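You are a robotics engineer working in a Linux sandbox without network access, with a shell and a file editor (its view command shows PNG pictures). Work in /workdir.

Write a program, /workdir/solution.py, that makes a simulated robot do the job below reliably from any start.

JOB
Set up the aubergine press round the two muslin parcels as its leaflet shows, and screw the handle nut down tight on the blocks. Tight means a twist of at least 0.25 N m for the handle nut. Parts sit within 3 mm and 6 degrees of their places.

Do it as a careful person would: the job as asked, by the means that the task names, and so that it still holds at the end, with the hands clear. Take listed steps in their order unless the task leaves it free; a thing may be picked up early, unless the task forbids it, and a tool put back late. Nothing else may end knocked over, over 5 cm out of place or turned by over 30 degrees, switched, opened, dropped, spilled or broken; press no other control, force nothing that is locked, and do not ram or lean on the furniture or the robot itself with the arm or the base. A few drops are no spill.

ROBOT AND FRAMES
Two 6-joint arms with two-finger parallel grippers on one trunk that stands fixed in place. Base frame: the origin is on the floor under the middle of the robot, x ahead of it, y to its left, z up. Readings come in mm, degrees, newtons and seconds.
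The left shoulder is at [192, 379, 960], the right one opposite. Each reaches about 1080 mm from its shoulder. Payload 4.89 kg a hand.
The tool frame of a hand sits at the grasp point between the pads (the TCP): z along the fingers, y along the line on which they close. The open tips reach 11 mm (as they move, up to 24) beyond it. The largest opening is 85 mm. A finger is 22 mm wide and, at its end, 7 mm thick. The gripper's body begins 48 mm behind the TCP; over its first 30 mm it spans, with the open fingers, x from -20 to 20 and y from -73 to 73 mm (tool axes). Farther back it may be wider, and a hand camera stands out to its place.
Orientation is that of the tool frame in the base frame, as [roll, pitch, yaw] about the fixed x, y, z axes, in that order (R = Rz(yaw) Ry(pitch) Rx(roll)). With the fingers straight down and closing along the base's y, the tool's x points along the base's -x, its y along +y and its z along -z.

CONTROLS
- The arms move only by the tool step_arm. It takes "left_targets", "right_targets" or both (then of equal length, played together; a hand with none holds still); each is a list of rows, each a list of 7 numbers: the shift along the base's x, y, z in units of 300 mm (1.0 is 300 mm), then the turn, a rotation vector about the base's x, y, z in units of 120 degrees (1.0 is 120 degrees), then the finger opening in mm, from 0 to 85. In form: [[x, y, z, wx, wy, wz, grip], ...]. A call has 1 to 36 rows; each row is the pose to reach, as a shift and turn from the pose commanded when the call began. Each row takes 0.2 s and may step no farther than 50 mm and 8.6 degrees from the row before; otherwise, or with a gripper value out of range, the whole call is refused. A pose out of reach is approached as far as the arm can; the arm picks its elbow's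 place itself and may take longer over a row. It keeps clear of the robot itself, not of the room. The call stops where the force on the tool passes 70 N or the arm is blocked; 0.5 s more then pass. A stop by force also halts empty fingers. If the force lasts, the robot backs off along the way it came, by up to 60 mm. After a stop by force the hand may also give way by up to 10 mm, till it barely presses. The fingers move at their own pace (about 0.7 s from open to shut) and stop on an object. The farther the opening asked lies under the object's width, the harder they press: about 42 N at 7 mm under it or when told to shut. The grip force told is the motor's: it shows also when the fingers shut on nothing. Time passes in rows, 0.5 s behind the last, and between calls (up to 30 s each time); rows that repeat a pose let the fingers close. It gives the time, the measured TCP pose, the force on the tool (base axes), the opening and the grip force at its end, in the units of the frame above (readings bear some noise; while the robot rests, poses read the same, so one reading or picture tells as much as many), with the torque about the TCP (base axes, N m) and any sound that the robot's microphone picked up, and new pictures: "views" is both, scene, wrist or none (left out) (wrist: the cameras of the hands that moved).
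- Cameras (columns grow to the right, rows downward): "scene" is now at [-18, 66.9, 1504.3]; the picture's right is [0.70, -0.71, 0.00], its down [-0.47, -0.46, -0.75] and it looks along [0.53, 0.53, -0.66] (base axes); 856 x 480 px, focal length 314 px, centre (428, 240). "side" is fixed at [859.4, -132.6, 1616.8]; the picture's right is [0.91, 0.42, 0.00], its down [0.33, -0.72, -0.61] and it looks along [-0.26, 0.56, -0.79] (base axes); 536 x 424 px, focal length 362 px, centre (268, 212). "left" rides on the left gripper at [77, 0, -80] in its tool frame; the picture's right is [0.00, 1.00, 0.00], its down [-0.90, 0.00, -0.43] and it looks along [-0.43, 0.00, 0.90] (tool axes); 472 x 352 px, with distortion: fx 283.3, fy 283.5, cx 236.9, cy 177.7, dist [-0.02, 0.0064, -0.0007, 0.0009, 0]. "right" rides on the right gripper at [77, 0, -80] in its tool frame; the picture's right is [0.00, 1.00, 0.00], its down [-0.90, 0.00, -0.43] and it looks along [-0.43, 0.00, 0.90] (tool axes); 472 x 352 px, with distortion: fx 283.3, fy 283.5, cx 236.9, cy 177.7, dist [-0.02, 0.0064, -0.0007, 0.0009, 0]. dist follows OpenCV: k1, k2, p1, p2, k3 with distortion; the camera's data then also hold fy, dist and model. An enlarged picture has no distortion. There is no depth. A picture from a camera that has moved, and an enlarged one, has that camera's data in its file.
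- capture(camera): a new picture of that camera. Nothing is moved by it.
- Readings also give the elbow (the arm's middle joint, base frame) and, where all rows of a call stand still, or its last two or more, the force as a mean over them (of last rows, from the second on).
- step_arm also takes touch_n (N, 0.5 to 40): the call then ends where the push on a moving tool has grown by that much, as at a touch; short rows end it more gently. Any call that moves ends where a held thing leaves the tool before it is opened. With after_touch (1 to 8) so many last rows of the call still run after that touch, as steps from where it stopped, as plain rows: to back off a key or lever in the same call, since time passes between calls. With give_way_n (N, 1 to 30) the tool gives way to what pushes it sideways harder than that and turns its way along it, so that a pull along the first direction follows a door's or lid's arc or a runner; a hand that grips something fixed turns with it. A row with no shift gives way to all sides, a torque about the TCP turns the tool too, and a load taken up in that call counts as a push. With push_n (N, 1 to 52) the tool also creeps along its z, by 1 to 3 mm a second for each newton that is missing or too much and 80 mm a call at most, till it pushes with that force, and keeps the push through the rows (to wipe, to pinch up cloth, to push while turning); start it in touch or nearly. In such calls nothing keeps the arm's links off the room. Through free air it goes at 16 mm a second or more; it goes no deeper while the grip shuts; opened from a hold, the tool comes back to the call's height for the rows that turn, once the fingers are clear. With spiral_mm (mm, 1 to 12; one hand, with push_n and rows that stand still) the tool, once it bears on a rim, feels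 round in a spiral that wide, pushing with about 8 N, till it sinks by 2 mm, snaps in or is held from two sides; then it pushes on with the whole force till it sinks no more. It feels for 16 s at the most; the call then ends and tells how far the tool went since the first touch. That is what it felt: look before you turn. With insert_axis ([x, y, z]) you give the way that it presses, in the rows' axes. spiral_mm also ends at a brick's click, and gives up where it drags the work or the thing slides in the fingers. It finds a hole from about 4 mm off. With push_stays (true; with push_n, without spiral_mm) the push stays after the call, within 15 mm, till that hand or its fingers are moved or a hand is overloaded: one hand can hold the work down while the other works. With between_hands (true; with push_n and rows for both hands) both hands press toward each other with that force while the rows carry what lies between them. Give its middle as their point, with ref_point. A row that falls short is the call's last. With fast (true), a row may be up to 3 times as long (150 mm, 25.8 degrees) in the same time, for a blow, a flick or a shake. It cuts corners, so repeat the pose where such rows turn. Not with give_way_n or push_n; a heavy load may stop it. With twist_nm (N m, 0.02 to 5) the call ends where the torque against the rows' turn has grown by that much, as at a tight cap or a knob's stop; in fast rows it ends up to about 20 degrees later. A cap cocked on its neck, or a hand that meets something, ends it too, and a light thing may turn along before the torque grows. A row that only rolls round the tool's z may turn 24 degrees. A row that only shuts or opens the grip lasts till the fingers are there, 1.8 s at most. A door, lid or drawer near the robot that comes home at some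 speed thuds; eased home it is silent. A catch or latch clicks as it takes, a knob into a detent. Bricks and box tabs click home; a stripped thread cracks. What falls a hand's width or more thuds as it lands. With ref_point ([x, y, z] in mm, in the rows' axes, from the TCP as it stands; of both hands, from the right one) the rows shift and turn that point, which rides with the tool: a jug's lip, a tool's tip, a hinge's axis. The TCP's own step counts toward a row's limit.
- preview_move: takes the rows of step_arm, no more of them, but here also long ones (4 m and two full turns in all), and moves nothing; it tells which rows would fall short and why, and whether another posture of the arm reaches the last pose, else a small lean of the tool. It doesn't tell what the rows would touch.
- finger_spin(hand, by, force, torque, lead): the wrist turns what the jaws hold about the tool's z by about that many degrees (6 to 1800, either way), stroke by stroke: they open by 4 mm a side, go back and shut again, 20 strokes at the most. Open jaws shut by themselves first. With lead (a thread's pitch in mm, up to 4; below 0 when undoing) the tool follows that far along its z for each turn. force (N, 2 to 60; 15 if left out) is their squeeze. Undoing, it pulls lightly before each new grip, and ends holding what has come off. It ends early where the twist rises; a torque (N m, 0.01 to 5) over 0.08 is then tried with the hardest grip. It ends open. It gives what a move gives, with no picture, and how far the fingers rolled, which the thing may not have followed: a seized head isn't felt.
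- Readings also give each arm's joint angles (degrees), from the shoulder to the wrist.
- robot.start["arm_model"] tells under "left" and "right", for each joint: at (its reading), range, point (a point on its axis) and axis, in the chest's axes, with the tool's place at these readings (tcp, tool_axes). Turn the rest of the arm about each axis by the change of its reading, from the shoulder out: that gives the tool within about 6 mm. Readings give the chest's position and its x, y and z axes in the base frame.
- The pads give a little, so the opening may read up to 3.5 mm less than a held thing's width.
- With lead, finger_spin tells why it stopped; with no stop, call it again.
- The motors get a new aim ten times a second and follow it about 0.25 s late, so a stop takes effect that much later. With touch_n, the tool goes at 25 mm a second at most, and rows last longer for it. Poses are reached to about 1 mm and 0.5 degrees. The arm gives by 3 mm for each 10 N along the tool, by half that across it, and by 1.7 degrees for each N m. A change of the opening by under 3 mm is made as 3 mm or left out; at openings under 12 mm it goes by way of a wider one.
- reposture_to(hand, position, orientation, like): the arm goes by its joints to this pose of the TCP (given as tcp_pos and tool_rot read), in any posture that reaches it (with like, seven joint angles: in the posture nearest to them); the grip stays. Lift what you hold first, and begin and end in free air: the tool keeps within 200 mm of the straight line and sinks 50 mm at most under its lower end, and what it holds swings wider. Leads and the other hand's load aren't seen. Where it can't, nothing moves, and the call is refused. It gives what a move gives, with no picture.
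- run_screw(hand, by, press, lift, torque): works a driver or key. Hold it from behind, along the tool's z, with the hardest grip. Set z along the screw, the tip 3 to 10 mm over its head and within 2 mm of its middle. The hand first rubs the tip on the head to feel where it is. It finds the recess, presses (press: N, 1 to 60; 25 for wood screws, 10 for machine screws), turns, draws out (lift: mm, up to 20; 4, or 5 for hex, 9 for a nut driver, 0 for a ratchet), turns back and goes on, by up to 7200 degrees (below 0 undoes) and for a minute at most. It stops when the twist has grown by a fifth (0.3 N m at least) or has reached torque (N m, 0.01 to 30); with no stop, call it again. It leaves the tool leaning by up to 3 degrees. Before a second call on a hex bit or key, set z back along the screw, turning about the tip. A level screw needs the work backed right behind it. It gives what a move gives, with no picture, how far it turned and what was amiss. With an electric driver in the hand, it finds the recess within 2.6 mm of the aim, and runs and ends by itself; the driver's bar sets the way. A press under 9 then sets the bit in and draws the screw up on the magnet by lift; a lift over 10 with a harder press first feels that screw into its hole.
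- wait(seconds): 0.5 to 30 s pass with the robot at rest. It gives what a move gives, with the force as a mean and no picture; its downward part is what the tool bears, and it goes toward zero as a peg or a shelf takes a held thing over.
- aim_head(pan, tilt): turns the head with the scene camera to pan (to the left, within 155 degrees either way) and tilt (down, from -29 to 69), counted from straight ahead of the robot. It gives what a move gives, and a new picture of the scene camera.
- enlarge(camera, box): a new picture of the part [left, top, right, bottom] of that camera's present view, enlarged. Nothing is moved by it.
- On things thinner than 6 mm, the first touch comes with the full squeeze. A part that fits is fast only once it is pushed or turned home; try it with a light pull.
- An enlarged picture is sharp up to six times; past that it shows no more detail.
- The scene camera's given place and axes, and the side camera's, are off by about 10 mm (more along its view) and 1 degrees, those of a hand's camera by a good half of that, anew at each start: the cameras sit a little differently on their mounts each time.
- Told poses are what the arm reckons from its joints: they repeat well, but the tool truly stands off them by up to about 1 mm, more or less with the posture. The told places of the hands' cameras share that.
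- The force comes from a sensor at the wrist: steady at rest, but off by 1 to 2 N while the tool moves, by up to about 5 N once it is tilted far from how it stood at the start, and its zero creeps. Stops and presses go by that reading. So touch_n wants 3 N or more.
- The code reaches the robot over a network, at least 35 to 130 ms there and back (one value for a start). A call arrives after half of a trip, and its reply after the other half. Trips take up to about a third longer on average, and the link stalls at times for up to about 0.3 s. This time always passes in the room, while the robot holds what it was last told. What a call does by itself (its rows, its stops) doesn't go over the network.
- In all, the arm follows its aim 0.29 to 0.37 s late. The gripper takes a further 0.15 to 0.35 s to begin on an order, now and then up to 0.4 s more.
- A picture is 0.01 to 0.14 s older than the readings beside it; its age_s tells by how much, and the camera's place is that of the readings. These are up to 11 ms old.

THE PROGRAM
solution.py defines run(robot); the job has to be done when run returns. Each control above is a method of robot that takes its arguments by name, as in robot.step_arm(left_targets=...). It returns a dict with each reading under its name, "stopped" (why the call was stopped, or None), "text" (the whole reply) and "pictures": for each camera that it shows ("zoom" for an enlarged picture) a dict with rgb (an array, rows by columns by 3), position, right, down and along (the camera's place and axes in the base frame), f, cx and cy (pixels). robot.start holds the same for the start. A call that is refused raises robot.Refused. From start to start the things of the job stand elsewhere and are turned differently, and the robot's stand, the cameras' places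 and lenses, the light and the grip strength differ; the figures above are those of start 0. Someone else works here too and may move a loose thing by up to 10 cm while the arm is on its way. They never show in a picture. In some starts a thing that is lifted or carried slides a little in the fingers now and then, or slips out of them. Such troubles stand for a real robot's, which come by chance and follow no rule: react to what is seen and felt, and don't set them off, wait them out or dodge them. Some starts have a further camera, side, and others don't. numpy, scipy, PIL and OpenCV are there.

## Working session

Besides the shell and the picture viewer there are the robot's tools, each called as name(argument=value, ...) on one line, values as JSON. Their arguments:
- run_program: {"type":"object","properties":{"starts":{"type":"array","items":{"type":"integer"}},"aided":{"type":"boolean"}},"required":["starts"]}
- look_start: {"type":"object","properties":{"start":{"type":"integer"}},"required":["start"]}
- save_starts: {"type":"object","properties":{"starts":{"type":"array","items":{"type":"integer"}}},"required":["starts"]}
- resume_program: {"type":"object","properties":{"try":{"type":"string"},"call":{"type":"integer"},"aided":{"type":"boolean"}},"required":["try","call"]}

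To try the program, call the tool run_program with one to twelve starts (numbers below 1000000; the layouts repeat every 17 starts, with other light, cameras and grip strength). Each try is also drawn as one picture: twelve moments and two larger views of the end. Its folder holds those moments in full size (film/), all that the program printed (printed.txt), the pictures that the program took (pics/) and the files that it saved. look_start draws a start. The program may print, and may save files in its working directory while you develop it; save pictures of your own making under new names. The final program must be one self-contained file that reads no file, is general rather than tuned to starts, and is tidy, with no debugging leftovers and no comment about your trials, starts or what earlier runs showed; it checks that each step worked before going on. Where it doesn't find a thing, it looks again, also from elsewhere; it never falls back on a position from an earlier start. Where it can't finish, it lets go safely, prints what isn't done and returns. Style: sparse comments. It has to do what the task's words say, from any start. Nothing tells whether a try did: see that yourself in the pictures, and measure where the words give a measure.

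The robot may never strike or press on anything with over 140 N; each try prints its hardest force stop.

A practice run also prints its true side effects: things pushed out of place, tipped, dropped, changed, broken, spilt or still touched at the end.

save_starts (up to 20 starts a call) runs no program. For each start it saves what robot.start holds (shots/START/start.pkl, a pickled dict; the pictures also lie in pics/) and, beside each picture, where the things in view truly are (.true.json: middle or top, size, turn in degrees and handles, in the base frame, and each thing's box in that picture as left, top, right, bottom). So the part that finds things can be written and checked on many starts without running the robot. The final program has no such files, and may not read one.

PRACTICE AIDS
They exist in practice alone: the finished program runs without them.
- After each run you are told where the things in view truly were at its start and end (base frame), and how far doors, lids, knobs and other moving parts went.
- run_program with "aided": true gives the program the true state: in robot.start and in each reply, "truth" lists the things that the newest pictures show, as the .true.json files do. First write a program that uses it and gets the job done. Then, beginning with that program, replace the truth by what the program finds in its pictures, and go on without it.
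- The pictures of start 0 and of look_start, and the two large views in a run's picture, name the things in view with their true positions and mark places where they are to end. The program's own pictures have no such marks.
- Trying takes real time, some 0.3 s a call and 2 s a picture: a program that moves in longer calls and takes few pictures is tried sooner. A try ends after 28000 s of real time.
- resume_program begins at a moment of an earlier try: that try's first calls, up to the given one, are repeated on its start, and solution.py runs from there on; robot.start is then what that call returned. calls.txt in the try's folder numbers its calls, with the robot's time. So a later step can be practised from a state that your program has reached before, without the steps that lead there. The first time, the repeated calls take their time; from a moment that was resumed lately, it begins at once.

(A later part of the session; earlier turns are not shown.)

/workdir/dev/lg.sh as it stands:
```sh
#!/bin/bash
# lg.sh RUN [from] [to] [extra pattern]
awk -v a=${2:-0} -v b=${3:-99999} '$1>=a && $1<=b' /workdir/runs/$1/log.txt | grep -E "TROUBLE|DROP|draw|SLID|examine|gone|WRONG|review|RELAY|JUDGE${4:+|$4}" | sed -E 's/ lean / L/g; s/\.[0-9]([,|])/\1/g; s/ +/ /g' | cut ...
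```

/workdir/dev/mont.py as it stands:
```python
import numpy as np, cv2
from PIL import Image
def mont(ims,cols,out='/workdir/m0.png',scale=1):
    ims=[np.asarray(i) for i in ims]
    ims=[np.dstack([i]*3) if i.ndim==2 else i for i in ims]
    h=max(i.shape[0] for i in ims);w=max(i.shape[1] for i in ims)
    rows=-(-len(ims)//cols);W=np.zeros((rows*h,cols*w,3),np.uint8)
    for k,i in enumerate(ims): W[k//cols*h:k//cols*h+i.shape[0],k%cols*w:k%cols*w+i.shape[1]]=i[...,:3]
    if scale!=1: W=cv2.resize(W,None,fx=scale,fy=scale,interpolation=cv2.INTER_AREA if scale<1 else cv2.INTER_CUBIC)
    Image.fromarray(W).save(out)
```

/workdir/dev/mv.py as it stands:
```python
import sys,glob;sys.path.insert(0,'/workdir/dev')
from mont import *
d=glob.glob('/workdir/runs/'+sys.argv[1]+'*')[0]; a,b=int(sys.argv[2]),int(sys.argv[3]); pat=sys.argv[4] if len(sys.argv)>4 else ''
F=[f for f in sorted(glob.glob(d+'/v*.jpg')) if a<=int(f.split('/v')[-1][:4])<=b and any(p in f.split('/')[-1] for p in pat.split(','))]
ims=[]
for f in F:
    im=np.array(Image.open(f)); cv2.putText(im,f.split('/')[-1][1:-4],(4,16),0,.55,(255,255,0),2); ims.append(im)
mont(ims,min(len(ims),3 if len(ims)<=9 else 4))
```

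run_program(starts=[34,35,36,37,38,39,40,41,42,43,44,45])

```text
start 34: the program ran to its end; ended at 804 s after 395 calls; force stops 0; side effects: none; picture: runs/034_start34/film.png
truly, at the start (base frame, mm): red press pan middle [696.0, 439.0, 813.0], turned -39.0 degrees; basket stave middle [398.0, 667.0, 795.0], turned 91.0 degrees; basket stave middle [563.0, 682.0, 795.0], turned 152.0 degrees; basket stave middle [547.0, 644.0, 795.0], turned -41.0 degrees; basket stave middle [541.0, 496.0, 795.0], turned -124.0 degrees; basket stave middle [573.0, 823.0, 790.0], turned -137.0 degrees; basket stave middle [504.0, 728.0, 795.0], turned 27.0 degrees; basket stave middle [626.0, 773.0, 790.0], turned -141.0 degrees; basket stave middle [638.0, 657.0, 795.0], turned -41.0 degrees; steel hoop middle [477.0, 570.0, 754.0], turned -125.0 degrees; muslin parcel middle [907.0, 367.0, 771.0], turned -43.0 degrees; half board middle [860.0, 316.0, 758.0], turned -43.0 degrees; pressing block middle [741.0, 234.0, 757.0], turned 141.0 degrees; muslin parcel middle [992.0, 288.0, 771.0], turned -43.0 degrees; half board middle [944.0, 237.0, 758.0], turned -43.0 degrees; pressing block middle [804.0, 230.0, 757.0], turned -43.0 degrees
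truly, at the end (base frame, mm): red press pan middle [756.0, 448.0, 813.0], turned -39.0 degrees; basket stave middle [795.0, 496.0, 802.0], turned -39.0 degrees; basket stave middle [766.0, 401.0, 802.0], turned -174.0 degrees; basket stave middle [727.0, 413.0, 802.0], turned -40.0 degrees; basket stave middle [756.0, 508.0, 802.0], turned -174.0 degrees; basket stave middle [708.0, 449.0, 802.0], turned -85.0 degrees; basket stave middle [803.0, 421.0, 802.0], turned 51.0 degrees; basket stave middle [720.0, 489.0, 802.0], turned -129.0 degrees; basket stave middle [815.0, 460.0, 802.0], turned 96.0 degrees; steel hoop middle [761.0, 455.0, 845.0], turned 76.0 degrees; muslin parcel middle [744.0, 434.0, 792.0], turned 140.0 degrees; half board middle [778.0, 475.0, 831.0], turned -39.0 degrees; pressing block middle [747.0, 468.0, 852.0], turned 140.0 degrees; muslin parcel middle [779.0, 475.0, 792.0], turned -38.0 degrees; half board middle [744.0, 435.0, 831.0], turned 140.0 degrees; pressing block middle [775.0, 444.0, 852.0], turned -38.0 degrees
tight 16 t=804 []

start 35: the program ran to its end; ended at 1205 s after 451 calls; force stops 0; side effects: none; picture: runs/034_start35/film.png
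truly, at the start (base frame, mm): red press pan middle [761.0, -116.0, 813.0], turned -88.0 degrees; basket stave middle [796.0, 260.0, 795.0], turned -51.0 degrees; basket stave middle [832.0, 177.0, 795.0], turned -91.0 degrees; basket stave middle [729.0, 259.0, 795.0], turned 60.0 degrees; basket stave middle [735.0, 33.0, 795.0], turned -36.0 degrees; basket stave middle [871.0, 174.0, 795.0], turned -175.0 degrees; basket stave middle [984.0, 184.0, 790.0], turned -88.0 degrees; basket stave middle [862.0, 227.0, 795.0], turned -106.0 degrees; basket stave middle [871.0, 27.0, 795.0], turned -12.0 degrees; steel hoop middle [718.0, 149.0, 754.0], turned -91.0 degrees; muslin parcel middle [879.0, -318.0, 771.0], turned -89.0 degrees; half board middle [810.0, -319.0, 758.0], turned -89.0 degrees; pressing block middle [708.0, -287.0, 757.0], turned -89.0 degrees; muslin parcel middle [881.0, -433.0, 771.0], turned -89.0 degrees; half board middle [812.0, -435.0, 758.0], turned -89.0 degrees; pressing block middle [709.0, -339.0, 757.0], turned -89.0 degrees
truly, at the end (base frame, mm): red press pan middle [761.0, -116.0, 813.0], turned -88.0 degrees; basket stave middle [803.0, 255.0, 795.0], turned -53.0 degrees; basket stave middle [836.0, 171.0, 795.0], turned -93.0 degrees; basket stave middle [736.0, 255.0, 795.0], turned 58.0 degrees; basket stave middle [736.0, 29.0, 795.0], turned -38.0 degrees; basket stave middle [855.0, 108.0, 761.0], turned -24.0 degrees; basket stave middle [987.0, 183.0, 790.0], turned -100.0 degrees; basket stave middle [660.0, -37.0, 790.0], turned 120.0 degrees; basket stave middle [942.0, -15.0, 746.0], turned 89.0 degrees; steel hoop middle [722.0, 146.0, 754.0], turned -92.0 degrees; muslin parcel middle [796.0, -115.0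, 792.0], turned -88.0 degrees; half board middle [810.0, -319.0, 758.0], turned -89.0 degrees; pressing block middle [708.0, -287.0, 757.0], turned -89.0 degrees; muslin parcel middle [744.0, -118.0, 792.0], turned 93.0 degrees; half board middle [812.0, -435.0, 758.0], turned -89.0 degrees; pressing block middle [709.0, -339.0, 757.0], turned -89.0 degrees
NOT DONE the right arm has no room at its goal 2 t=1204 ['the stave slipped out', "the left arm didn't arrive (stopped in row 6", "the stave isn't where it was", "the stave isn't where it was", "the stave isn't where it was", "the stave isn't where it was", "the stave isn't where it was", "the stave isn't where it was", "the stave isn't where it was", "the stave isn't where it was", 'the right arm has no room at its goal']

start 36: the program ran to its end; ended at 728 s after 372 calls; force stops 0; side effects: none; picture: runs/034_start36/film.png
truly, at the start (base frame, mm): red press pan middle [774.0, -49.0, 813.0], turned -96.0 degrees; basket stave middle [815.0, 297.0, 795.0], turned -175.0 degrees; basket stave middle [693.0, 297.0, 795.0], turned 165.0 degrees; basket stave middle [850.0, 170.0, 795.0], turned -90.0 degrees; basket stave middle [755.0, 298.0, 795.0], turned -71.0 degrees; basket stave middle [889.0, 117.0, 795.0], turned -37.0 degrees; basket stave middle [893.0, 211.0, 795.0], turned -59.0 degrees; basket stave middle [954.0, 230.0, 795.0], turned -88.0 degrees; basket stave middle [763.0, 95.0, 795.0], turned 48.0 degrees; steel hoop middle [737.0, 200.0, 754.0], turned -90.0 degrees; muslin parcel middle [906.0, -265.0, 771.0], turned -95.0 degrees; half board middle [700.0, -329.0, 758.0], turned -18.0 degrees; pressing block middle [673.0, -229.0, 757.0], turned 3.0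 degrees; muslin parcel middle [895.0, -380.0, 771.0], turned -95.0 degrees; half board middle [798.0, -372.0, 758.0], turned -73.0 degrees; pressing block middle [740.0, -254.0, 757.0], turned 95.0 degrees
truly, at the end (base frame, mm): red press pan middle [774.0, -49.0, 813.0], turned -96.0 degrees; basket stave middle [729.0, -44.0, 802.0], turned -96.0 degrees; basket stave middle [740.0, -84.0, 802.0], turned 129.0 degrees; basket stave middle [748.0, -8.0, 802.0], turned 40.0 degrees; basket stave middle [788.0, 4.0, 802.0], turned 174.0 degrees; basket stave middle [824.0, -15.0, 802.0], turned -51.0 degrees; basket stave middle [777.0, -103.0, 802.0], turned -6.0 degrees; basket stave middle [836.0, -56.0, 802.0], turned -96.0 degrees; basket stave middle [817.0, -92.0, 802.0], turned 40.0 degrees; steel hoop middle [783.0, -49.0, 845.0], turned -171.0 degrees; muslin parcel middle [810.0, -53.0, 792.0], turned -94.0 degrees; half board middle [756.0, -47.0, 831.0], turned 84.0 degrees; pressing block middle [785.0, -33.0, 852.0], turned 84.0 degrees; muslin parcel middle [756.0, -48.0, 792.0], turned 84.0 degrees; half board middle [809.0, -52.0, 831.0], turned -96.0 degrees; pressing block middle [782.0, -66.0, 852.0], turned -96.0 degrees
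tight 16 t=728 []

start 37: the program ran to its end; ended at 817 s after 408 calls; force stops 0; side effects: none; picture: runs/034_start37/film.png
truly, at the start (base frame, mm): red press pan middle [798.0, -111.0, 813.0], turned -91.0 degrees; basket stave middle [850.0, 240.0, 795.0], turned -90.0 degrees; basket stave middle [885.0, 60.0, 795.0], turned 114.0 degrees; basket stave middle [792.0, 38.0, 795.0], turned 34.0 degrees; basket stave middle [850.0, 60.0, 795.0], turned -90.0 degrees; basket stave middle [880.0, 126.0, 795.0], turned 107.0 degrees; basket stave middle [983.0, 217.0, 790.0], turned -104.0 degrees; basket stave middle [920.0, 120.0, 795.0], turned -90.0 degrees; basket stave middle [893.0, 193.0, 795.0], turned -114.0 degrees; steel hoop middle [737.0, 150.0, 754.0], turned -90.0 degrees; muslin parcel middle [881.0, -313.0, 771.0], turned -93.0 degrees; half board middle [790.0, -346.0, 758.0], turned -7.0 degrees; pressing block middle [778.0, -256.0, 757.0], turned -101.0 degrees; muslin parcel middle [875.0, -429.0, 771.0], turned -93.0 degrees; half board middle [817.0, -429.0, 758.0], turned 82.0 degrees; pressing block middle [677.0, -328.0, 757.0], turned 131.0 degrees
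truly, at the end (base frame, mm): red press pan middle [798.0, -111.0, 813.0], turned -91.0 degrees; basket stave middle [808.0, -58.0, 802.0], turned 179.0 degrees; basket stave middle [754.0, -110.0, 802.0], turned 89.0 degrees; basket stave middle [845.0, -150.0, 802.0], turned 44.0 degrees; basket stave middle [768.0, -149.0, 802.0], turned -46.0 degrees; basket stave middle [846.0, -73.0, 802.0], turned 134.0 degrees; basket stave middle [770.0, -72.0, 802.0], turned -136.0 degrees; basket stave middle [806.0, -165.0, 802.0], turned -1.0 degrees; basket stave middle [861.0, -112.0, 802.0], turned 89.0 degrees; steel hoop middle [807.0, -111.0, 845.0], turned -91.0 degrees; muslin parcel middle [834.0, -111.0, 792.0], turned -92.0 degrees; half board middle [834.0, -112.0, 831.0], turned -91.0 degrees; pressing block middle [809.0, -94.0, 852.0], turned -92.0 degrees; muslin parcel middle [781.0, -111.0, 792.0], turned 90.0 degrees; half board middle [781.0, -111.0, 831.0], turned 88.0 degrees; pressing block middle [807.0, -129.0, 852.0], turned -90.0 degrees
tight 16 t=817 []

start 38: the program ran to its end; ended at 781 s after 391 calls; force stops 0; side effects: none; picture: runs/034_start38/film.png
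truly, at the start (base frame, mm): red press pan middle [828.0, 48.0, 813.0], turned -83.0 degrees; basket stave middle [890.0, 306.0, 795.0], turned 104.0 degrees; basket stave middle [890.0, 348.0, 795.0], turned -165.0 degrees; basket stave middle [850.0, 270.0, 795.0], turned -90.0 degrees; basket stave middle [799.0, 200.0, 795.0], turned -4.0 degrees; basket stave middle [901.0, 403.0, 795.0], turned 92.0 degrees; basket stave middle [948.0, 393.0, 795.0], turned 101.0 degrees; basket stave middle [682.0, 188.0, 795.0], turned 7.0 degrees; basket stave middle [890.0, 232.0, 795.0], turned 163.0 degrees; steel hoop middle [737.0, 300.0, 754.0], turned -90.0 degrees; muslin parcel middle [912.0, -168.0, 771.0], turned 83.0 degrees; half board middle [842.0, -191.0, 758.0], turned -91.0 degrees; pressing block middle [742.0, -155.0, 757.0], turned -91.0 degrees; muslin parcel middle [930.0, -305.0, 771.0], turned -79.0 degrees; half board middle [839.0, -307.0, 758.0], turned -91.0 degrees; pressing block middle [750.0, -198.0, 757.0], turned 104.0 degrees
truly, at the end (base frame, mm): red press pan middle [828.0, 48.0, 813.0], turned -83.0 degrees; basket stave middle [843.0, -5.0, 802.0], turned -173.0 degrees; basket stave middle [830.0, 102.0, 802.0], turned -173.0 degrees; basket stave middle [870.0, 92.0, 802.0], turned -38.0 degrees; basket stave middle [783.0, 42.0, 802.0], turned -83.0 degrees; basket stave middle [794.0, 82.0, 802.0], turned -127.0 degrees; basket stave middle [891.0, 55.0, 802.0], turned 97.0 degrees; basket stave middle [879.0, 15.0, 802.0], turned 53.0 degrees; basket stave middle [804.0, 6.0, 802.0], turned 142.0 degrees; steel hoop middle [836.0, 50.0, 845.0], turned -173.0 degrees; muslin parcel middle [811.0, 45.0, 792.0], turned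 97.0 degrees; half board middle [862.0, 52.0, 831.0], turned -83.0 degrees; pressing block middle [835.0, 66.0, 852.0], turned -84.0 degrees; muslin parcel middle [864.0, 53.0, 792.0], turned -80.0 degrees; half board middle [810.0, 45.0, 831.0], turned 97.0 degrees; pressing block middle [838.0, 32.0, 852.0], turned 98.0 degrees
tight 16 t=781 []

start 39: the program ran to its end; ended at 3156 s after 1153 calls; force stops 0; side effects: press bag2 is still touched; picture: runs/034_start39/film.png
truly, at the start (base frame, mm): red press pan middle [818.0, 27.0, 813.0], turned -82.0 degrees; basket stave middle [876.0, 322.0, 795.0], turned -41.0 degrees; basket stave middle [883.0, 204.0, 795.0], turned 75.0 degrees; basket stave middle [846.0, 261.0, 795.0], turned -91.0 degrees; basket stave middle [845.0, 201.0, 795.0], turned -91.0 degrees; basket stave middle [789.0, 364.0, 795.0], turned 7.0 degrees; basket stave middle [808.0, 403.0, 795.0], turned -12.0 degrees; basket stave middle [875.0, 268.0, 795.0], turned 77.0 degrees; basket stave middle [915.0, 200.0, 795.0], turned -91.0 degrees; steel hoop middle [727.0, 249.0, 754.0], turned -63.0 degrees; muslin parcel middle [894.0, -186.0, 771.0], turned -92.0 degrees; half board middle [811.0, -177.0, 758.0], turned 91.0 degrees; pressing block middle [725.0, -146.0, 757.0], turned -92.0 degrees; muslin parcel middle [890.0, -302.0, 771.0], turned -92.0 degrees; half board middle [821.0, -299.0, 758.0], turned -92.0 degrees; pressing block middle [723.0, -198.0, 757.0], turned -92.0 degrees
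truly, at the end (base frame, mm): red press pan middle [818.0, 27.0, 813.0], turned -82.0 degrees; basket stave middle [876.0, 322.0, 795.0], turned -41.0 degrees; basket stave middle [883.0, 204.0, 795.0], turned 75.0 degrees; basket stave middle [846.0, 261.0, 795.0], turned -91.0 degrees; basket stave middle [845.0, 201.0, 795.0], turned -91.0 degrees; basket stave middle [789.0, 364.0, 795.0], turned 7.0 degrees; basket stave middle [808.0, 403.0, 795.0], turned -12.0 degrees; basket stave middle [875.0, 268.0, 795.0], turned 77.0 degrees; basket stave middle [915.0, 200.0, 795.0], turned -91.0 degrees; steel hoop middle [727.0, 249.0, 754.0], turned -63.0 degrees; muslin parcel middle [851.0, 31.0, 792.0], turned -82.0 degrees; half board middle [811.0, -177.0, 758.0], turned 91.0 degrees; pressing block middle [725.0, -146.0, 757.0], turned -92.0 degrees; muslin parcel middle [658.0, -32.0, 822.0], turned -91.0 degrees; half board middle [821.0, -299.0, 758.0], turned -92.0 degrees; pressing block middle [723.0, -198.0, 757.0], turned -92.0 degrees
ad.pose), -8 - arm.slid), 50, slow=20, touch=5)
    ~~~~~~~~~^^^^^^^^^^^^^^^^^^^^^^^^^^^^^^^^^^^^^^^^^^^^^^^^^^^^^^^^^^^^^^^^^^^^^^^^
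  File "solution.py", line 830, in lower
    self.play(self.between(self.pose, above, 5.0, 2.0) + [above] + self.between(above, near, 5.0)
    ~~~~~~~~~^^^^^^^^^^^^^^^^^^^^^^^^^^^^^^^^^^^^^^^^^^^^^^^^^^^^^^^^^^^^^^^^^^^^^^^^^^^^^^^^^^^^
              + self.between(near, target, 1.8) + [target], touch_n=touch)
              ^^^^^^^^^^^^^^^^^^^^^^^^^^^^^^^^^^^^^^^^^^^^^^^^^^^^^^^^^^^^
  File "solution.py", line 815, in play
    self.read(self.robot.step_arm(**{self.name + "_targets": rows}, **options))
              ~~~~~~~~~~~~~~~~~~~^^^^^^^^^^^^^^^^^^^^^^^^^^^^^^^^^^^^^^^^^^^^^
  File "solution.py", line 2088, in g
    if _time.time()-s.t0>CAP: raise TimeoutError('dev cap')
                              ^^^^^^^^^^^^^^^^^^^^^^^^^^^^^
TimeoutError: dev cap

start 40: the program ran to its end; ended at 763 s after 380 calls; force stops 0; side effects: none; picture: runs/034_start40/film.png
truly, at the start (base frame, mm): red press pan middle [820.0, -15.0, 813.0], turned -90.0 degrees; basket stave middle [987.0, 253.0, 790.0], turned 150.0 degrees; basket stave middle [880.0, 184.0, 795.0], turned -134.0 degrees; basket stave middle [808.0, 146.0, 795.0], turned 161.0 degrees; basket stave middle [890.0, 271.0, 795.0], turned -67.0 degrees; basket stave middle [915.0, 342.0, 795.0], turned -90.0 degrees; basket stave middle [989.0, 357.0, 790.0], turned 111.0 degrees; basket stave middle [823.0, 239.0, 795.0], turned -89.0 degrees; basket stave middle [733.0, 142.0, 795.0], turned -51.0 degrees; steel hoop middle [732.0, 251.0, 754.0], turned -90.0 degrees; muslin parcel middle [888.0, -221.0, 771.0], turned -94.0 degrees; half board middle [819.0, -216.0, 758.0], turned -94.0 degrees; pressing block middle [720.0, -175.0, 757.0], turned -94.0 degrees; muslin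 parcel middle [894.0, -345.0, 771.0], turned -122.0 degrees; half board middle [812.0, -320.0, 758.0], turned 82.0 degrees; pressing block middle [716.0, -226.0, 757.0], turned -94.0 degrees
truly, at the end (base frame, mm): red press pan middle [820.0, -15.0, 813.0], turned -90.0 degrees; basket stave middle [828.0, -69.0, 802.0], turned 180.0 degrees; basket stave middle [828.0, 39.0, 802.0], turned 180.0 degrees; basket stave middle [791.0, 23.0, 802.0], turned -135.0 degrees; basket stave middle [790.0, -53.0, 802.0], turned -45.0 degrees; basket stave middle [867.0, 23.0, 802.0], turned -45.0 degrees; basket stave middle [883.0, -15.0, 802.0], turned 90.0 degrees; basket stave middle [775.0, -15.0, 802.0], turned 90.0 degrees; basket stave middle [867.0, -54.0, 802.0], turned -135.0 degrees; steel hoop middle [828.0, -15.0, 845.0], turned -75.0 degrees; muslin parcel middle [803.0, -16.0, 792.0], turned 89.0 degrees; half board middle [855.0, -15.0, 831.0], turned -90.0 degrees; pressing block middle [828.0, -33.0, 852.0], turned -90.0 degrees; muslin parcel middle [855.0, -16.0, 792.0], turned -90.0 degrees; half board middle [802.0, -16.0, 831.0], turned 90.0 degrees; pressing block middle [830.0, 2.0, 852.0], turned -90.0 degrees
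tight 16 t=763 []

start 41: the program ran to its end; ended at 985 s after 473 calls; force stops 0; side effects: none; picture: runs/034_start41/film.png
truly, at the start (base frame, mm): red press pan middle [829.0, -71.0, 813.0], turned -102.0 degrees; basket stave middle [885.0, 270.0, 795.0], turned 174.0 degrees; basket stave middle [883.0, 239.0, 795.0], turned -176.0 degrees; basket stave middle [887.0, 122.0, 795.0], turned 116.0 degrees; basket stave middle [724.0, 81.0, 795.0], turned -172.0 degrees; basket stave middle [951.0, 102.0, 795.0], turned -93.0 degrees; basket stave middle [1029.0, 231.0, 746.0], turned 58.0 degrees; basket stave middle [848.0, 76.0, 795.0], turned 176.0 degrees; basket stave middle [880.0, 177.0, 795.0], turned -113.0 degrees; steel hoop middle [762.0, 229.0, 754.0], turned -111.0 degrees; muslin parcel middle [885.0, -273.0, 771.0], turned -82.0 degrees; half board middle [826.0, -284.0, 758.0], turned -92.0 degrees; pressing block middle [733.0, -224.0, 757.0], turned -91.0 degrees; muslin parcel middle [892.0, -402.0, 771.0], turned -92.0 degrees; half board middle [823.0, -400.0, 758.0], turned -92.0 degrees; pressing block middle [744.0, -337.0, 757.0], turned 58.0 degrees
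truly, at the end (base frame, mm): red press pan middle [829.0, -71.0, 813.0], turned -102.0 degrees; basket stave middle [793.0, -103.0, 802.0], turned 123.0 degrees; basket stave middle [785.0, -62.0, 802.0], turned 78.0 degrees; basket stave middle [883.0, -43.0, 802.0], turned 122.0 degrees; basket stave middle [867.0, -119.0, 802.0], turned -147.0 degrees; basket stave middle [808.0, -28.0, 802.0], turned -147.0 degrees; basket stave middle [826.0, -125.0, 802.0], turned -12.0 degrees; basket stave middle [891.0, -85.0, 802.0], turned -102.0 degrees; basket stave middle [849.0, -20.0, 802.0], turned 168.0 degrees; steel hoop middle [838.0, -73.0, 845.0], turned 147.0 degrees; muslin parcel middle [864.0, -79.0, 792.0], turned -102.0 degrees; half board middle [864.0, -79.0, 831.0], turned -102.0 degrees; pressing block middle [834.0, -90.0, 852.0], turned 79.0 degrees; muslin parcel middle [813.0, -67.0, 792.0], turned 78.0 degrees; half board middle [814.0, -67.0, 831.0], turned 77.0 degrees; pressing block middle [843.0, -56.0, 852.0], turned 76.0 degrees
tight 16 t=985 ["the left arm didn't arrive (stopped in row 9", "the right arm didn't arrive (stopped in row "]

start 42: the program ran to its end; ended at 958 s after 472 calls; force stops 0; side effects: none; picture: runs/034_start42/film.png
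truly, at the start (base frame, mm): red press pan middle [779.0, -113.0, 813.0], turned 92.0 degrees; basket stave middle [988.0, 227.0, 790.0], turned 74.0 degrees; basket stave middle [850.0, 180.0, 795.0], turned -90.0 degrees; basket stave middle [882.0, 240.0, 795.0], turned -54.0 degrees; basket stave middle [762.0, 245.0, 795.0], turned -131.0 degrees; basket stave middle [717.0, 243.0, 795.0], turned 180.0 degrees; basket stave middle [942.0, 247.0, 795.0], turned -97.0 degrees; basket stave middle [881.0, 137.0, 795.0], turned -153.0 degrees; basket stave middle [920.0, 60.0, 795.0], turned -90.0 degrees; steel hoop middle [720.0, 110.0, 754.0], turned -16.0 degrees; muslin parcel middle [890.0, -331.0, 771.0], turned -87.0 degrees; half board middle [826.0, -306.0, 758.0], turned -69.0 degrees; pressing block middle [718.0, -305.0, 757.0], turned -87.0 degrees; muslin parcel middle [896.0, -447.0, 771.0], turned -87.0 degrees; half board middle [826.0, -450.0, 758.0], turned -87.0 degrees; pressing block middle [703.0, -389.0, 757.0], turned -86.0 degrees
truly, at the end (base frame, mm): red press pan middle [779.0, -113.0, 813.0], turned 92.0 degrees; basket stave middle [824.0, -112.0, 802.0], turned -88.0 degrees; basket stave middle [768.0, -60.0, 802.0], turned 2.0 degrees; basket stave middle [717.0, -115.0, 802.0], turned -88.0 degrees; basket stave middle [733.0, -152.0, 802.0], turned 137.0 degrees; basket stave middle [731.0, -77.0, 802.0], turned -133.0 degrees; basket stave middle [807.0, -75.0, 802.0], turned 137.0 degrees; basket stave middle [810.0, -150.0, 802.0], turned -133.0 degrees; basket stave middle [772.0, -167.0, 802.0], turned 2.0 degrees; steel hoop middle [770.0, -113.0, 845.0], turned 0.0 degrees; muslin parcel middle [798.0, -112.0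, 792.0], turned -88.0 degrees; half board middle [744.0, -114.0, 831.0], turned 91.0 degrees; pressing block middle [772.0, -95.0, 852.0], turned 90.0 degrees; muslin parcel middle [745.0, -115.0, 792.0], turned 91.0 degrees; half board middle [796.0, -113.0, 831.0], turned -88.0 degrees; pressing block middle [772.0, -131.0, 852.0], turned -89.0 degrees
tight 16 t=958 ["the half board doesn't go into its place"]

start 43: the program ran to its end; ended at 900 s after 470 calls; force stops 0; side effects: none; picture: runs/034_start43/film.png
truly, at the start (base frame, mm): red press pan middle [760.0, -67.0, 813.0], turned 101.0 degrees; basket stave middle [892.0, 215.0, 795.0], turned 135.0 degrees; basket stave middle [850.0, 230.0, 795.0], turned -90.0 degrees; basket stave middle [850.0, 170.0, 795.0], turned -90.0 degrees; basket stave middle [947.0, 157.0, 795.0], turned -123.0 degrees; basket stave middle [938.0, 281.0, 795.0], turned 90.0 degrees; basket stave middle [751.0, 103.0, 795.0], turned 42.0 degrees; basket stave middle [798.0, 87.0, 795.0], turned 37.0 degrees; basket stave middle [891.0, 165.0, 795.0], turned 118.0 degrees; steel hoop middle [721.0, 218.0, 754.0], turned -102.0 degrees; muslin parcel middle [883.0, -293.0, 771.0], turned -91.0 degrees; half board middle [813.0, -292.0, 758.0], turned -91.0 degrees; pressing block middle [713.0, -256.0, 757.0], turned -91.0 degrees; muslin parcel middle [881.0, -409.0, 771.0], turned -91.0 degrees; half board middle [811.0, -408.0, 758.0], turned -91.0 degrees; pressing block middle [712.0, -308.0, 757.0], turned -91.0 degrees
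truly, at the end (base frame, mm): red press pan middle [760.0, -67.0, 813.0], turned 101.0 degrees; basket stave middle [698.0, -79.0, 802.0], turned -79.0 degrees; basket stave middle [721.0, -114.0, 802.0], turned 146.0 degrees; basket stave middle [781.0, -24.0, 802.0], turned -33.0 degrees; basket stave middle [761.0, -122.0, 802.0], turned -169.0 degrees; basket stave middle [706.0, -39.0, 802.0], turned -124.0 degrees; basket stave middle [796.0, -99.0, 802.0], turned 56.0 degrees; basket stave middle [741.0, -17.0, 802.0], turned 11.0 degrees; basket stave middle [804.0, -58.0, 802.0], turned 101.0 degrees; steel hoop middle [751.0, -69.0, 845.0], turned -106.0 degrees; muslin parcel middle [777.0, -64.0, 792.0], turned -78.0 degrees; half board middle [725.0, -74.0, 831.0], turned 101.0 degrees; pressing block middle [748.0, -53.0, 852.0], turned -78.0 degrees; muslin parcel middle [726.0, -75.0, 792.0], turned 101.0 degrees; half board middle [777.0, -64.0, 831.0], turned -79.0 degrees; pressing block middle [755.0, -85.0, 852.0], turned -78.0 degrees
tight 16 t=900 ['a parcel seems to sit wrong', 'the stave slipped out']

start 44: the program ran to its end; ended at 753 s after 383 calls; force stops 0; side effects: none; picture: runs/034_start44/film.png
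truly, at the start (base frame, mm): red press pan middle [832.0, -106.0, 813.0], turned 88.0 degrees; basket stave middle [734.0, 49.0, 795.0], turned 156.0 degrees; basket stave middle [813.0, 250.0, 795.0], turned -21.0 degrees; basket stave middle [789.0, 49.0, 795.0], turned 106.0 degrees; basket stave middle [841.0, 56.0, 795.0], turned -92.0 degrees; basket stave middle [918.0, 234.0, 795.0], turned -92.0 degrees; basket stave middle [766.0, 257.0, 795.0], turned 14.0 degrees; basket stave middle [866.0, 106.0, 795.0], turned 74.0 degrees; basket stave middle [911.0, 54.0, 795.0], turned -92.0 degrees; steel hoop middle [732.0, 151.0, 754.0], turned -92.0 degrees; muslin parcel middle [919.0, -305.0, 771.0], turned -111.0 degrees; half board middle [839.0, -320.0, 758.0], turned -94.0 degrees; pressing block middle [748.0, -298.0, 757.0], turned -35.0 degrees; muslin parcel middle [901.0, -440.0, 771.0], turned -94.0 degrees; half board middle [832.0, -436.0, 758.0], turned -94.0 degrees; pressing block middle [725.0, -364.0, 757.0], turned 85.0 degrees
truly, at the end (base frame, mm): red press pan middle [832.0, -106.0, 813.0], turned 88.0 degrees; basket stave middle [820.0, -160.0, 802.0], turned 178.0 degrees; basket stave middle [769.0, -103.0, 802.0], turned -92.0 degrees; basket stave middle [859.0, -146.0, 802.0], turned -137.0 degrees; basket stave middle [877.0, -108.0, 802.0], turned -92.0 degrees; basket stave middle [862.0, -69.0, 802.0], turned -47.0 degrees; basket stave middle [786.0, -66.0, 802.0], turned 43.0 degrees; basket stave middle [825.0, -52.0, 802.0], turned 178.0 degrees; basket stave middle [783.0, -142.0, 802.0], turned -47.0 degrees; steel hoop middle [822.0, -107.0, 845.0], turned -20.0 degrees; muslin parcel middle [850.0, -107.0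, 792.0], turned -92.0 degrees; half board middle [798.0, -104.0, 831.0], turned 87.0 degrees; pressing block middle [825.0, -89.0, 852.0], turned -94.0 degrees; muslin parcel middle [796.0, -105.0, 792.0], turned 87.0 degrees; half board middle [850.0, -108.0, 831.0], turned -94.0 degrees; pressing block middle [823.0, -122.0, 852.0], turned -94.0 degrees
tight 16 t=753 []

start 45: the program ran to its end; ended at 791 s after 388 calls; force stops 0; side effects: none; picture: runs/034_start45/film.png
truly, at the start (base frame, mm): red press pan middle [764.0, -6.0, 813.0], turned 91.0 degrees; basket stave middle [799.0, 355.0, 795.0], turned 18.0 degrees; basket stave middle [883.0, 205.0, 795.0], turned -26.0 degrees; basket stave middle [946.0, 174.0, 795.0], turned -123.0 degrees; basket stave middle [850.0, 160.0, 795.0], turned -90.0 degrees; basket stave middle [990.0, 262.0, 790.0], turned 128.0 degrees; basket stave middle [895.0, 303.0, 795.0], turned 112.0 degrees; basket stave middle [889.0, 243.0, 795.0], turned -4.0 degrees; basket stave middle [896.0, 136.0, 795.0], turned -67.0 degrees; steel hoop middle [738.0, 229.0, 754.0], turned -148.0 degrees; muslin parcel middle [888.0, -238.0, 771.0], turned -94.0 degrees; half board middle [831.0, -219.0, 758.0], turned -85.0 degrees; pressing block middle [720.0, -193.0, 757.0], turned -94.0 degrees; muslin parcel middle [880.0, -354.0, 771.0], turned -94.0 degrees; half board middle [810.0, -349.0, 758.0], turned -94.0 degrees; pressing block middle [716.0, -245.0, 757.0], turned -94.0 degrees
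truly, at the end (base frame, mm): red press pan middle [764.0, -6.0, 813.0], turned 91.0 degrees; basket stave middle [718.0, -46.0, 802.0], turned -43.0 degrees; basket stave middle [809.0, -5.0, 802.0], turned -89.0 degrees; basket stave middle [753.0, 47.0, 802.0], turned -179.0 degrees; basket stave middle [716.0, 30.0, 802.0], turned 46.0 degrees; basket stave middle [794.0, -44.0, 802.0], turned -133.0 degrees; basket stave middle [701.0, -8.0, 802.0], turned 91.0 degrees; basket stave middle [792.0, 33.0, 802.0], turned -44.0 degrees; basket stave middle [756.0, -60.0, 802.0], turned 1.0 degrees; steel hoop middle [755.0, -6.0, 845.0], turned -57.0 degrees; muslin parcel middle [781.0, -6.0, 792.0], turned -88.0 degrees; half board middle [729.0, -7.0, 831.0], turned 92.0 degrees; pressing block middle [755.0, 12.0, 852.0], turned -89.0 degrees; muslin parcel middle [729.0, -7.0, 792.0], turned 92.0 degrees; half board middle [782.0, -6.0, 831.0], turned -89.0 degrees; pressing block middle [754.0, -23.0, 852.0], turned 90.0 degrees
tight 16 t=791 []
```

```bash
cd /workdir/dev; ./lg.sh 034_start35 50 9999 "rescue|pass|found|down|grip|plan|set_down|STOP|SOUND" | cut -c1-135 | head -75
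```

```text
 55 134s plan 1 parcel(882,-433,771|-89.1 L0.0) right 12.00 34.50 50.50 2.12 direct
 58 142s down [-0.57 -0.18 0.34 0.2 -0.1 -0.02] [-0.2 0.5 -0.4] None
 60 145s grip 33.50 24.40 [ 0.3 0.4 -0.4]
 70 164s plan 2 stave(873,25,795|168.2 L0.0) left 20.00 12 28 2.82 direct
 74 178s down [-0.1 0.17 -0.17 0.12 0.1 0.07] [ 1.1 -0.5 0.3] None
 76 181s grip 12.10 28.10 [ 0.8 -0.8 0.6]
 77 182s STOP stopped in row 5 (left hand): the held thing left the tool; the commanded pose is now the measured one
 78 182s TROUBLE the stave slipped out
 94 210s examine stave(881,52,795|157.9 L0.0) 0.41 stave(877,38,793|-22.1 L16.5) 0.97 0.78
 94 210s found stave(877,38,793|-22.1 L16.5) 1.33
 94 210s plan 2 stave(877,38,793|-22.1 L16.5) left 30.00 12 28 3.35 direct
 97 226s down [-0.7 0.19 -0.47 0.18 0.07 0.05] [ 0.3 -2. 0.5] None
 99 228s grip 12.10 27.60 [ 0.5 -1.9 0.4]
 102 232s STOP stopped in row 6 (left hand): the held thing left the tool; the commanded pose is now the measured one
 102 232s SOUND heard: thud
 102 232s TROUBLE the left arm didn't arrive (stopped in row 6 (left hand): the held thing left the tool; the commanded pose is now the
 118 263s review 2 13
 118 263s gone stave(873,173,795|4.1 L0.0)
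 118 263s gone stave(833,176,795|89.0 L0.0)
 126 290s examine stave(872,174,795|5.5 L0.0) 0.81 stave(872,173,794|5.2 L0.3) 0.80 0.69
 126 290s found stave(872,173,794|5.2 L0.0) 2.45
 132 306s examine stave(832,178,795|88.7 L0.0) 0.70 stave(833,176,794|89.2 L0.4) 0.77 0.60
 132 306s found stave(833,176,794|89.2 L0.4) 2.14
 140 336s examine stave(933,-17,761|-72.0 L90.0) 0.34 stave(940,-11,762|86.4 L65.6) 0.59 0.46
 140 336s found stave(940,-11,762|86.4 L65.6) 1.26
 140 336s rescue stave(940,-11,762|86.4 L65.6) -0.41 left 36.01 32 47 PASS [650.22 82.86 821.27] 39.23 32 [661.59 -36.5 740. ]
 144 357s TROUBLE the stave isn't where it was
 157 387s gone stave(986,182,790|91.5 L0.0)
 157 387s gone stave(872,173,794|5.2 L0.0)
 164 404s examine stave(871,174,795|4.5 L0.0) 0.76 stave(872,173,794|5.3 L0.3) 0.80 0.69
 164 404s found stave(872,173,794|5.2 L0.0) 2.22
 170 420s examine stave(983,183,790|88.6 L0.0) 0.85 stave(985,183,789|92.6 L0.3) 0.86 0.71
 170 420s found stave(985,183,789|92.5 L0.0) 2.08
 182 461s examine stave(867,3,795|176.4 L0.0) 0.29 stave(876,21,826|-2.6 L34.5) 0.45 0.13
 190 491s examine stave(928,-4,761|108.8 L90.0) 0.23 stave(940,-10,760|-93.3 L65.3) 0.58 0.42
 190 491s found stave(940,-10,760|-93.3 L65.3) 1.22
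 190 491s rescue stave(940,-10,760|-93.3 L65.3) -0.42 right 18.04 32 47 PASS [666.01 17.39 826.76] 48.33 12 [661.59 -36.5 740. ]
 193 513s down [-1.89 0.58 -4.51 -0.39 -0.01 -0.07] [0.4 0.2 1.8] stopped in row 18 (right
 195 515s grip 24.20 1.10 [0.2 1.5 5.2]
 197 518s TROUBLE the stave isn't where it was
 209 543s gone stave(736,31,795|144.3 L0.0)
 209 543s gone stave(872,173,794|5.2 L0.0)
 209 543s gone stave(985,183,789|92.5 L0.0)
 217 569s examine stave(987,184,790|77.7 L0.0) 0.83 stave(988,182,789|80.7 L0.2) 0.85 0.73
 217 569s found stave(988,182,789|80.8 L0.0) 2.40
 223 586s examine stave(734,29,795|143.4 L0.0) 0.84 stave(737,28,794|141.3 L0.2) 0.85 0.75
 223 586s found stave(736,28,794|141.3 L0.0) 2.31
 229 601s examine stave(854,108,761|71.8 L90.0) 0.83 stave(856,107,758|81.7 L89.2) 0.83 0.75
 229 601s found stave(856,107,760|-13.0 L90.0) 1.93
 235 618s examine stave(929,209,751|66.8 L90.0) 0.48 stave(928,202,762|72.7 L78.5) 0.95 0.79
 235 618s found stave(928,202,762|72.7 L78.5) 1.63
 235 618s plan 2 stave(856,107,760|-13.0 L90.0) right 38.00 12 28 7.16 direct
 239 640s down [ 14.35 -0.32 -11.2 -0.16 -0.3 0.12] [ 0.9 1. -1.3] stopped in row 13 (right
 241 642s TROUBLE the stave isn't where it was
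 253 663s gone stave(797,259,795|129.1 L0.0)
 253 663s gone stave(730,258,795|60.5 L0.0)
 253 663s gone stave(864,225,795|73.5 L0.0)
 253 663s gone hoop(719,148,754|-0.0 L0.0)
 253 663s gone stave(833,176,794|89.2 L0.4)
 259 677s examine stave(856,107,761|9.0 L90.0) 0.82 stave(856,107,760|20.9 L89.6) 0.85 0.76
 259 677s found stave(856,106,760|-1.5 L90.0) 2.36
 265 694s examine stave(804,254,795|126.6 L0.0) 0.89 stave(804,253,794|126.7 L0.2) 0.87 0.74
 265 694s found stave(804,253,794|126.5 L0.0) 2.26
 271 711s examine stave(736,255,795|59.8 L0.0) 0.82 stave(737,254,794|57.9 L0.2) 0.83 0.71
 271 711s found stave(737,254,794|57.8 L0.0) 2.22
 277 728s examine stave(837,170,795|86.5 L0.0) 0.78 stave(837,170,794|87.7 L0.3) 0.78 0.65
 277 728s found stave(837,170,794|87.5 L0.0) 2.17
 283 744s examine hoop(722,145,754|0.0 L0.0) 0.92 hoop(723,145,753|-0.0 L0.2) 0.92 0.70
 283 744s found hoop(723,145,753|0.0 L0.0) 1.88
 289 761s examine stave(932,205,751|69.6 L90.0) 0.43 stave(930,205,779|92.7 L78.2) 0.58 0.46
 289 761s found stave(930,205,779|92.7 L78.2) 1.71
 289 761s plan 2 stave(856,106,760|-1.5 L90.0) right 38.00 12 16 7.95 direct
 293 783s down [ 16.22 0.07 -12.93 0.11 0.1 0.15] [ 1.2 1.4 -1.8] stopped in row 11 (right
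 295 785s TROUBLE the stave isn't where it was
 313 820s examine stave(856,107,761|-3.2 L90.0) 0.86 stave(856,107,759|21.4 L89.5) 0.87 0.78
```

```bash
cd /workdir/dev; ./lg.sh 034_start39 28 190 "rescue|pass|found|down|grip|plan|set_down|STOP|SOUND|hold|seat|placed" | grep -v "found.* L0.0" | cut -c1-135 | head -60
```

```text
 42 102s plan 0 parcel(895,-187,771|-94.7 L0.0) right 12.00 34.50 50.50 3.55 direct
 45 118s down [ 0.01 -0.13 -0.31 0.07 0.2 0.15] [ 0.2 -0.3 0.7] None
 47 120s grip 33.80 28.60 [0.6 0.2 2.7]
 49 122s hold [-0. 0.96 0.02 -0. 0.02 0.02] 0.92 33.80 [-0. 3.] 0.59 0.55
 51 124s hold [ 0.05 0.08 -0. 0.02 0.01 0.12] 0.80 33.80 [-0. -1.5] 0.68 0.67
 53 129s seat [ 0.28 -0.56 0. ] 0.41 height 0.57 0.80
 56 133s placed 0 [ 0.11 -0.35 -0.07] 0.24 0.98
 56 133s plan 1 parcel(890,-302,771|-92.2 L0.0) right 12.00 34.50 50.50 2.12 direct
 60 144s down [-0.42 0.25 0.54 0.12 0.1 -0.11] [ 0. -0.3 0. ] None
 62 146s grip 33.80 29.00 [ 0.5 0.1 -0.1]
 64 148s hold [-0.06 0.25 -0. 0.02 -0.01 -0.12] 0.91 33.80 [-0. 0.] 0.71 0.72
 67 156s hold [ 0.02 -0.7 -0.02 0.01 0.02 0. ] 0.68 32.80 [2.6 0. ] 0.60 0.58
 69 161s seat [ 0.71 -1.02 0. ] 0.30 height 0.80 0.66
 72 164s placed 1 [ 0.43 1.72 -0.04] 5.76 0.91 WRONG
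 72 164s TROUBLE a parcel seems to sit wrong
 90 196s review 1 15
 90 196s plan 1 parcel(798,28,791|90.4 L0.3) right 12.00 34.50 41.50 5.13 direct
 94 210s down [ 0.21 -0.59 0.1 0.03 -0.25 -0.2 ] [ 0.8 -0.5 0.8] None
 96 212s grip 33.80 29.00 [ 0.3 -0.3 0.6]
 98 214s hold [-0.01 0.28 0.01 0.02 -0.02 -0.05] 0.92 33.80 [ 2.6 -4.5] 0.72 0.70
 100 216s hold [-0.05 -0.01 -0.03 0.02 0.02 -0.07] 0.57 33.50 [-0. 0.] 0.78 0.78
 100 216s TROUBLE the pan isn't where it was
 106 226s hold [-0.04 -0.15 -0.01 0.02 0.01 -0.07] 0.60 33.50 [ 1.28 -1.5 ] 0.77 0.75
 107 231s set_down [ 0.09 0.29 -0.33 0.32 -0.34 -0.09] [ 0.1 -0.8 1. ] stopped in row 21 (right
 122 260s review 0 15
 122 260s gone parcel(656,-30,766|0.0 L0.0)
 129 287s examine parcel(654,-30,766|-3.6 L0.0) 0.78 parcel(656,-30,765|-4.0 L2.1) 0.87 0.83
 129 287s found parcel(656,-30,765|-4.0 L2.1) 1.55
 136 321s examine parcel(852,35,796|-75.8 L8.0) 0.60 parcel(852,35,793|-77.2 L7.6) 0.60 0.54
 148 348s review 0 15
 148 348s gone parcel(656,-30,765|-4.0 L2.1)
 155 376s examine parcel(654,-30,766|-3.9 L0.0) 0.66 parcel(656,-30,765|-4.1 L1.3) 0.78 0.75
 155 376s found parcel(656,-30,765|-4.1 L1.3) 1.56
 183 504s examine parcel(1045,262,794|174.1 L88.7) 0.27 parcel(1041,252,789|8.5 L87.3) 0.40 0.30
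```

```bash
cd /workdir/dev; grep -E "in press|pan |find_pan" ../runs/034_start39/log.txt | awk '$1>=50 && $1<=150' | sed -E 's/ lean / L/g; s/ +/ /g' | cut -c1-130; python mv.py 034_start39 66 140 seat,placed,pan,review,examine
```

```text
 51 124s pan [ 0. -0.83 0.05] 0.84
 53 129s pan [-0.43 0.32 0.26] 0.91
 56 133s pan [ 0.46 -0.07 -0.3 ] 0.79
 67 156s pan [ 0.05 0.61 -0.04] 0.85
 69 161s pan [-0.03 -0.42 -0.1 ] 0.90
 72 164s pan [0.14 0.42 0.15] 0.81
 84 185s find_pan pan(816.5,28.8,812.5|-82.3 L0.0) 0.69
 90 196s pan [ 0. 0.19 -0.07] 0.69
 90 196s in press stave(770.5,23.2,801.6|-82.5 L0.6) 0.42 [-0.59 0.49 0.11] 0.59 
 90 196s in press stave(858.5,72.9,801.7|144.1 L0.3) 0.37 [ 0.64 -0.21 0.15] 1.48 
 90 196s in press stave(832.6,-24.0,801.5|10.0 L0.2) 0.28 [ 0.43 -0.24 -0.04] 2.38 
 90 196s in press stave(781.6,62.9,801.6|-126.1 L0.3) 0.28 [-0.22 -0.02 0.06] 1.32 
 90 196s in press stave(792.1,-12.3,801.2|-39.5 L0.2) 0.26 [ 0.13 0.81 -0.27] 2.19 
 90 196s in press stave(868.1,-2.7,801.5|51.5 L0.1) 0.25 [0.1 0.21 0.01] 1.16 
 90 196s in press stave(878.0,37.1,801.5|100.9 L0.2) 0.25 [-0.72 -0.13 0.02] 3.28 
 90 196s in press stave(818.6,84.6,801.6|-173.8 L0.3) 0.19 [0.95 0.82 0.1 ] 1.47 
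 90 196s in press parcel(798.6,28.9,791.4|90.4 L0.3) 0.72 [ 0.47 2.57 -0.01] 7.22 *
 90 196s in press parcel(851.3,33.2,792.2|-81.9 L0.5) 0.66 [-0.37 -0.33 0.76] 0.64 *
 100 216s pan [ 0.01 0.2 -0.2 ] 0.43
 100 216s TROUBLE the pan isn't where it was
 116 249s find_pan pan(816.5,28.6,812.5|-82.3 L0.0) 0.71
 122 260s pan [-0.06 0.28 0.03] 0.73
 122 260s in press parcel(851.2,33.2,792.0|-81.8 L0.5) 0.61 [-0.57 -0.2 0.56] 0.70 
 122 260s in press parcel(851.3,34.5,792.5|-78.8 L1.0) 0.61 [-0.38 1.03 1.02] 3.63 
 122 260s in press parcel(851.2,33.1,791.7|-82.0 L0.3) 0.60 [-0.5 -0.31 0.22] 0.42 
 122 260s in press parcel(835.2,35.3,791.6|100.2 L0.1) 0.30 [-16.5 1.87 0.14] 177.54 
 122 260s in press parcel(798.0,27.4,791.3|98.0 L0.1) 0.29 [-0.18 1.25 -0.16] 0.29 
 122 260s in press parcel(852.5,42.2,791.0|128.3 L0.3) 0.25 [ 0.73 8.74 -0.41] 149.43 
 122 260s in press parcel(851.3,34.5,792.5|-78.8 L1.0) 0.61 [-0.38 1.03 1.02] 3.63 
 122 260s in press parcel(851.2,33.1,791.7|-82.0 L0.3) 0.60 [-0.5 -0.31 0.22] 0.42 
 122 260s in press parcel(835.2,35.3,791.6|100.2 L0.1) 0.30 [-16.5 1.87 0.14] 177.54 
 122 260s in press parcel(798.0,27.4,791.3|98.0 L0.1) 0.29 [-0.18 1.25 -0.16] 0.29 
 122 260s in press parcel(852.5,42.2,791.0|128.3 L0.3) 0.25 [ 0.73 8.74 -0.41] 149.43 
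 142 338s find_pan pan(816.8,28.7,812.5|-82.3 L0.0) 0.69
 148 348s pan [-0.17 0.39 -0.19] 0.72
 148 348s in press parcel(851.9,32.3,792.8|-84.3 L1.0) 0.59 [-0.17 -1.27 1.31] 2.03 
 148 348s in press parcel(851.7,32.3,792.5|-84.1 L0.6) 0.56 [-0.31 -1.22 1.02] 1.69 
 148 348s in press parcel(835.0,33.5,791.4|104.6 L0.3) 0.36 [-17.1 -0.1 -0.07] 172.88 
 148 348s in press parcel(798.1,27.7,791.3|98.0 L0.2) 0.33 [-0.38 1.16 -0.15] 0.50 
 148 348s in press parcel(852.8,40.3,791.5|129.6 L0.1) 0.24 [0.7 6.76 0.02] 147.90 
```

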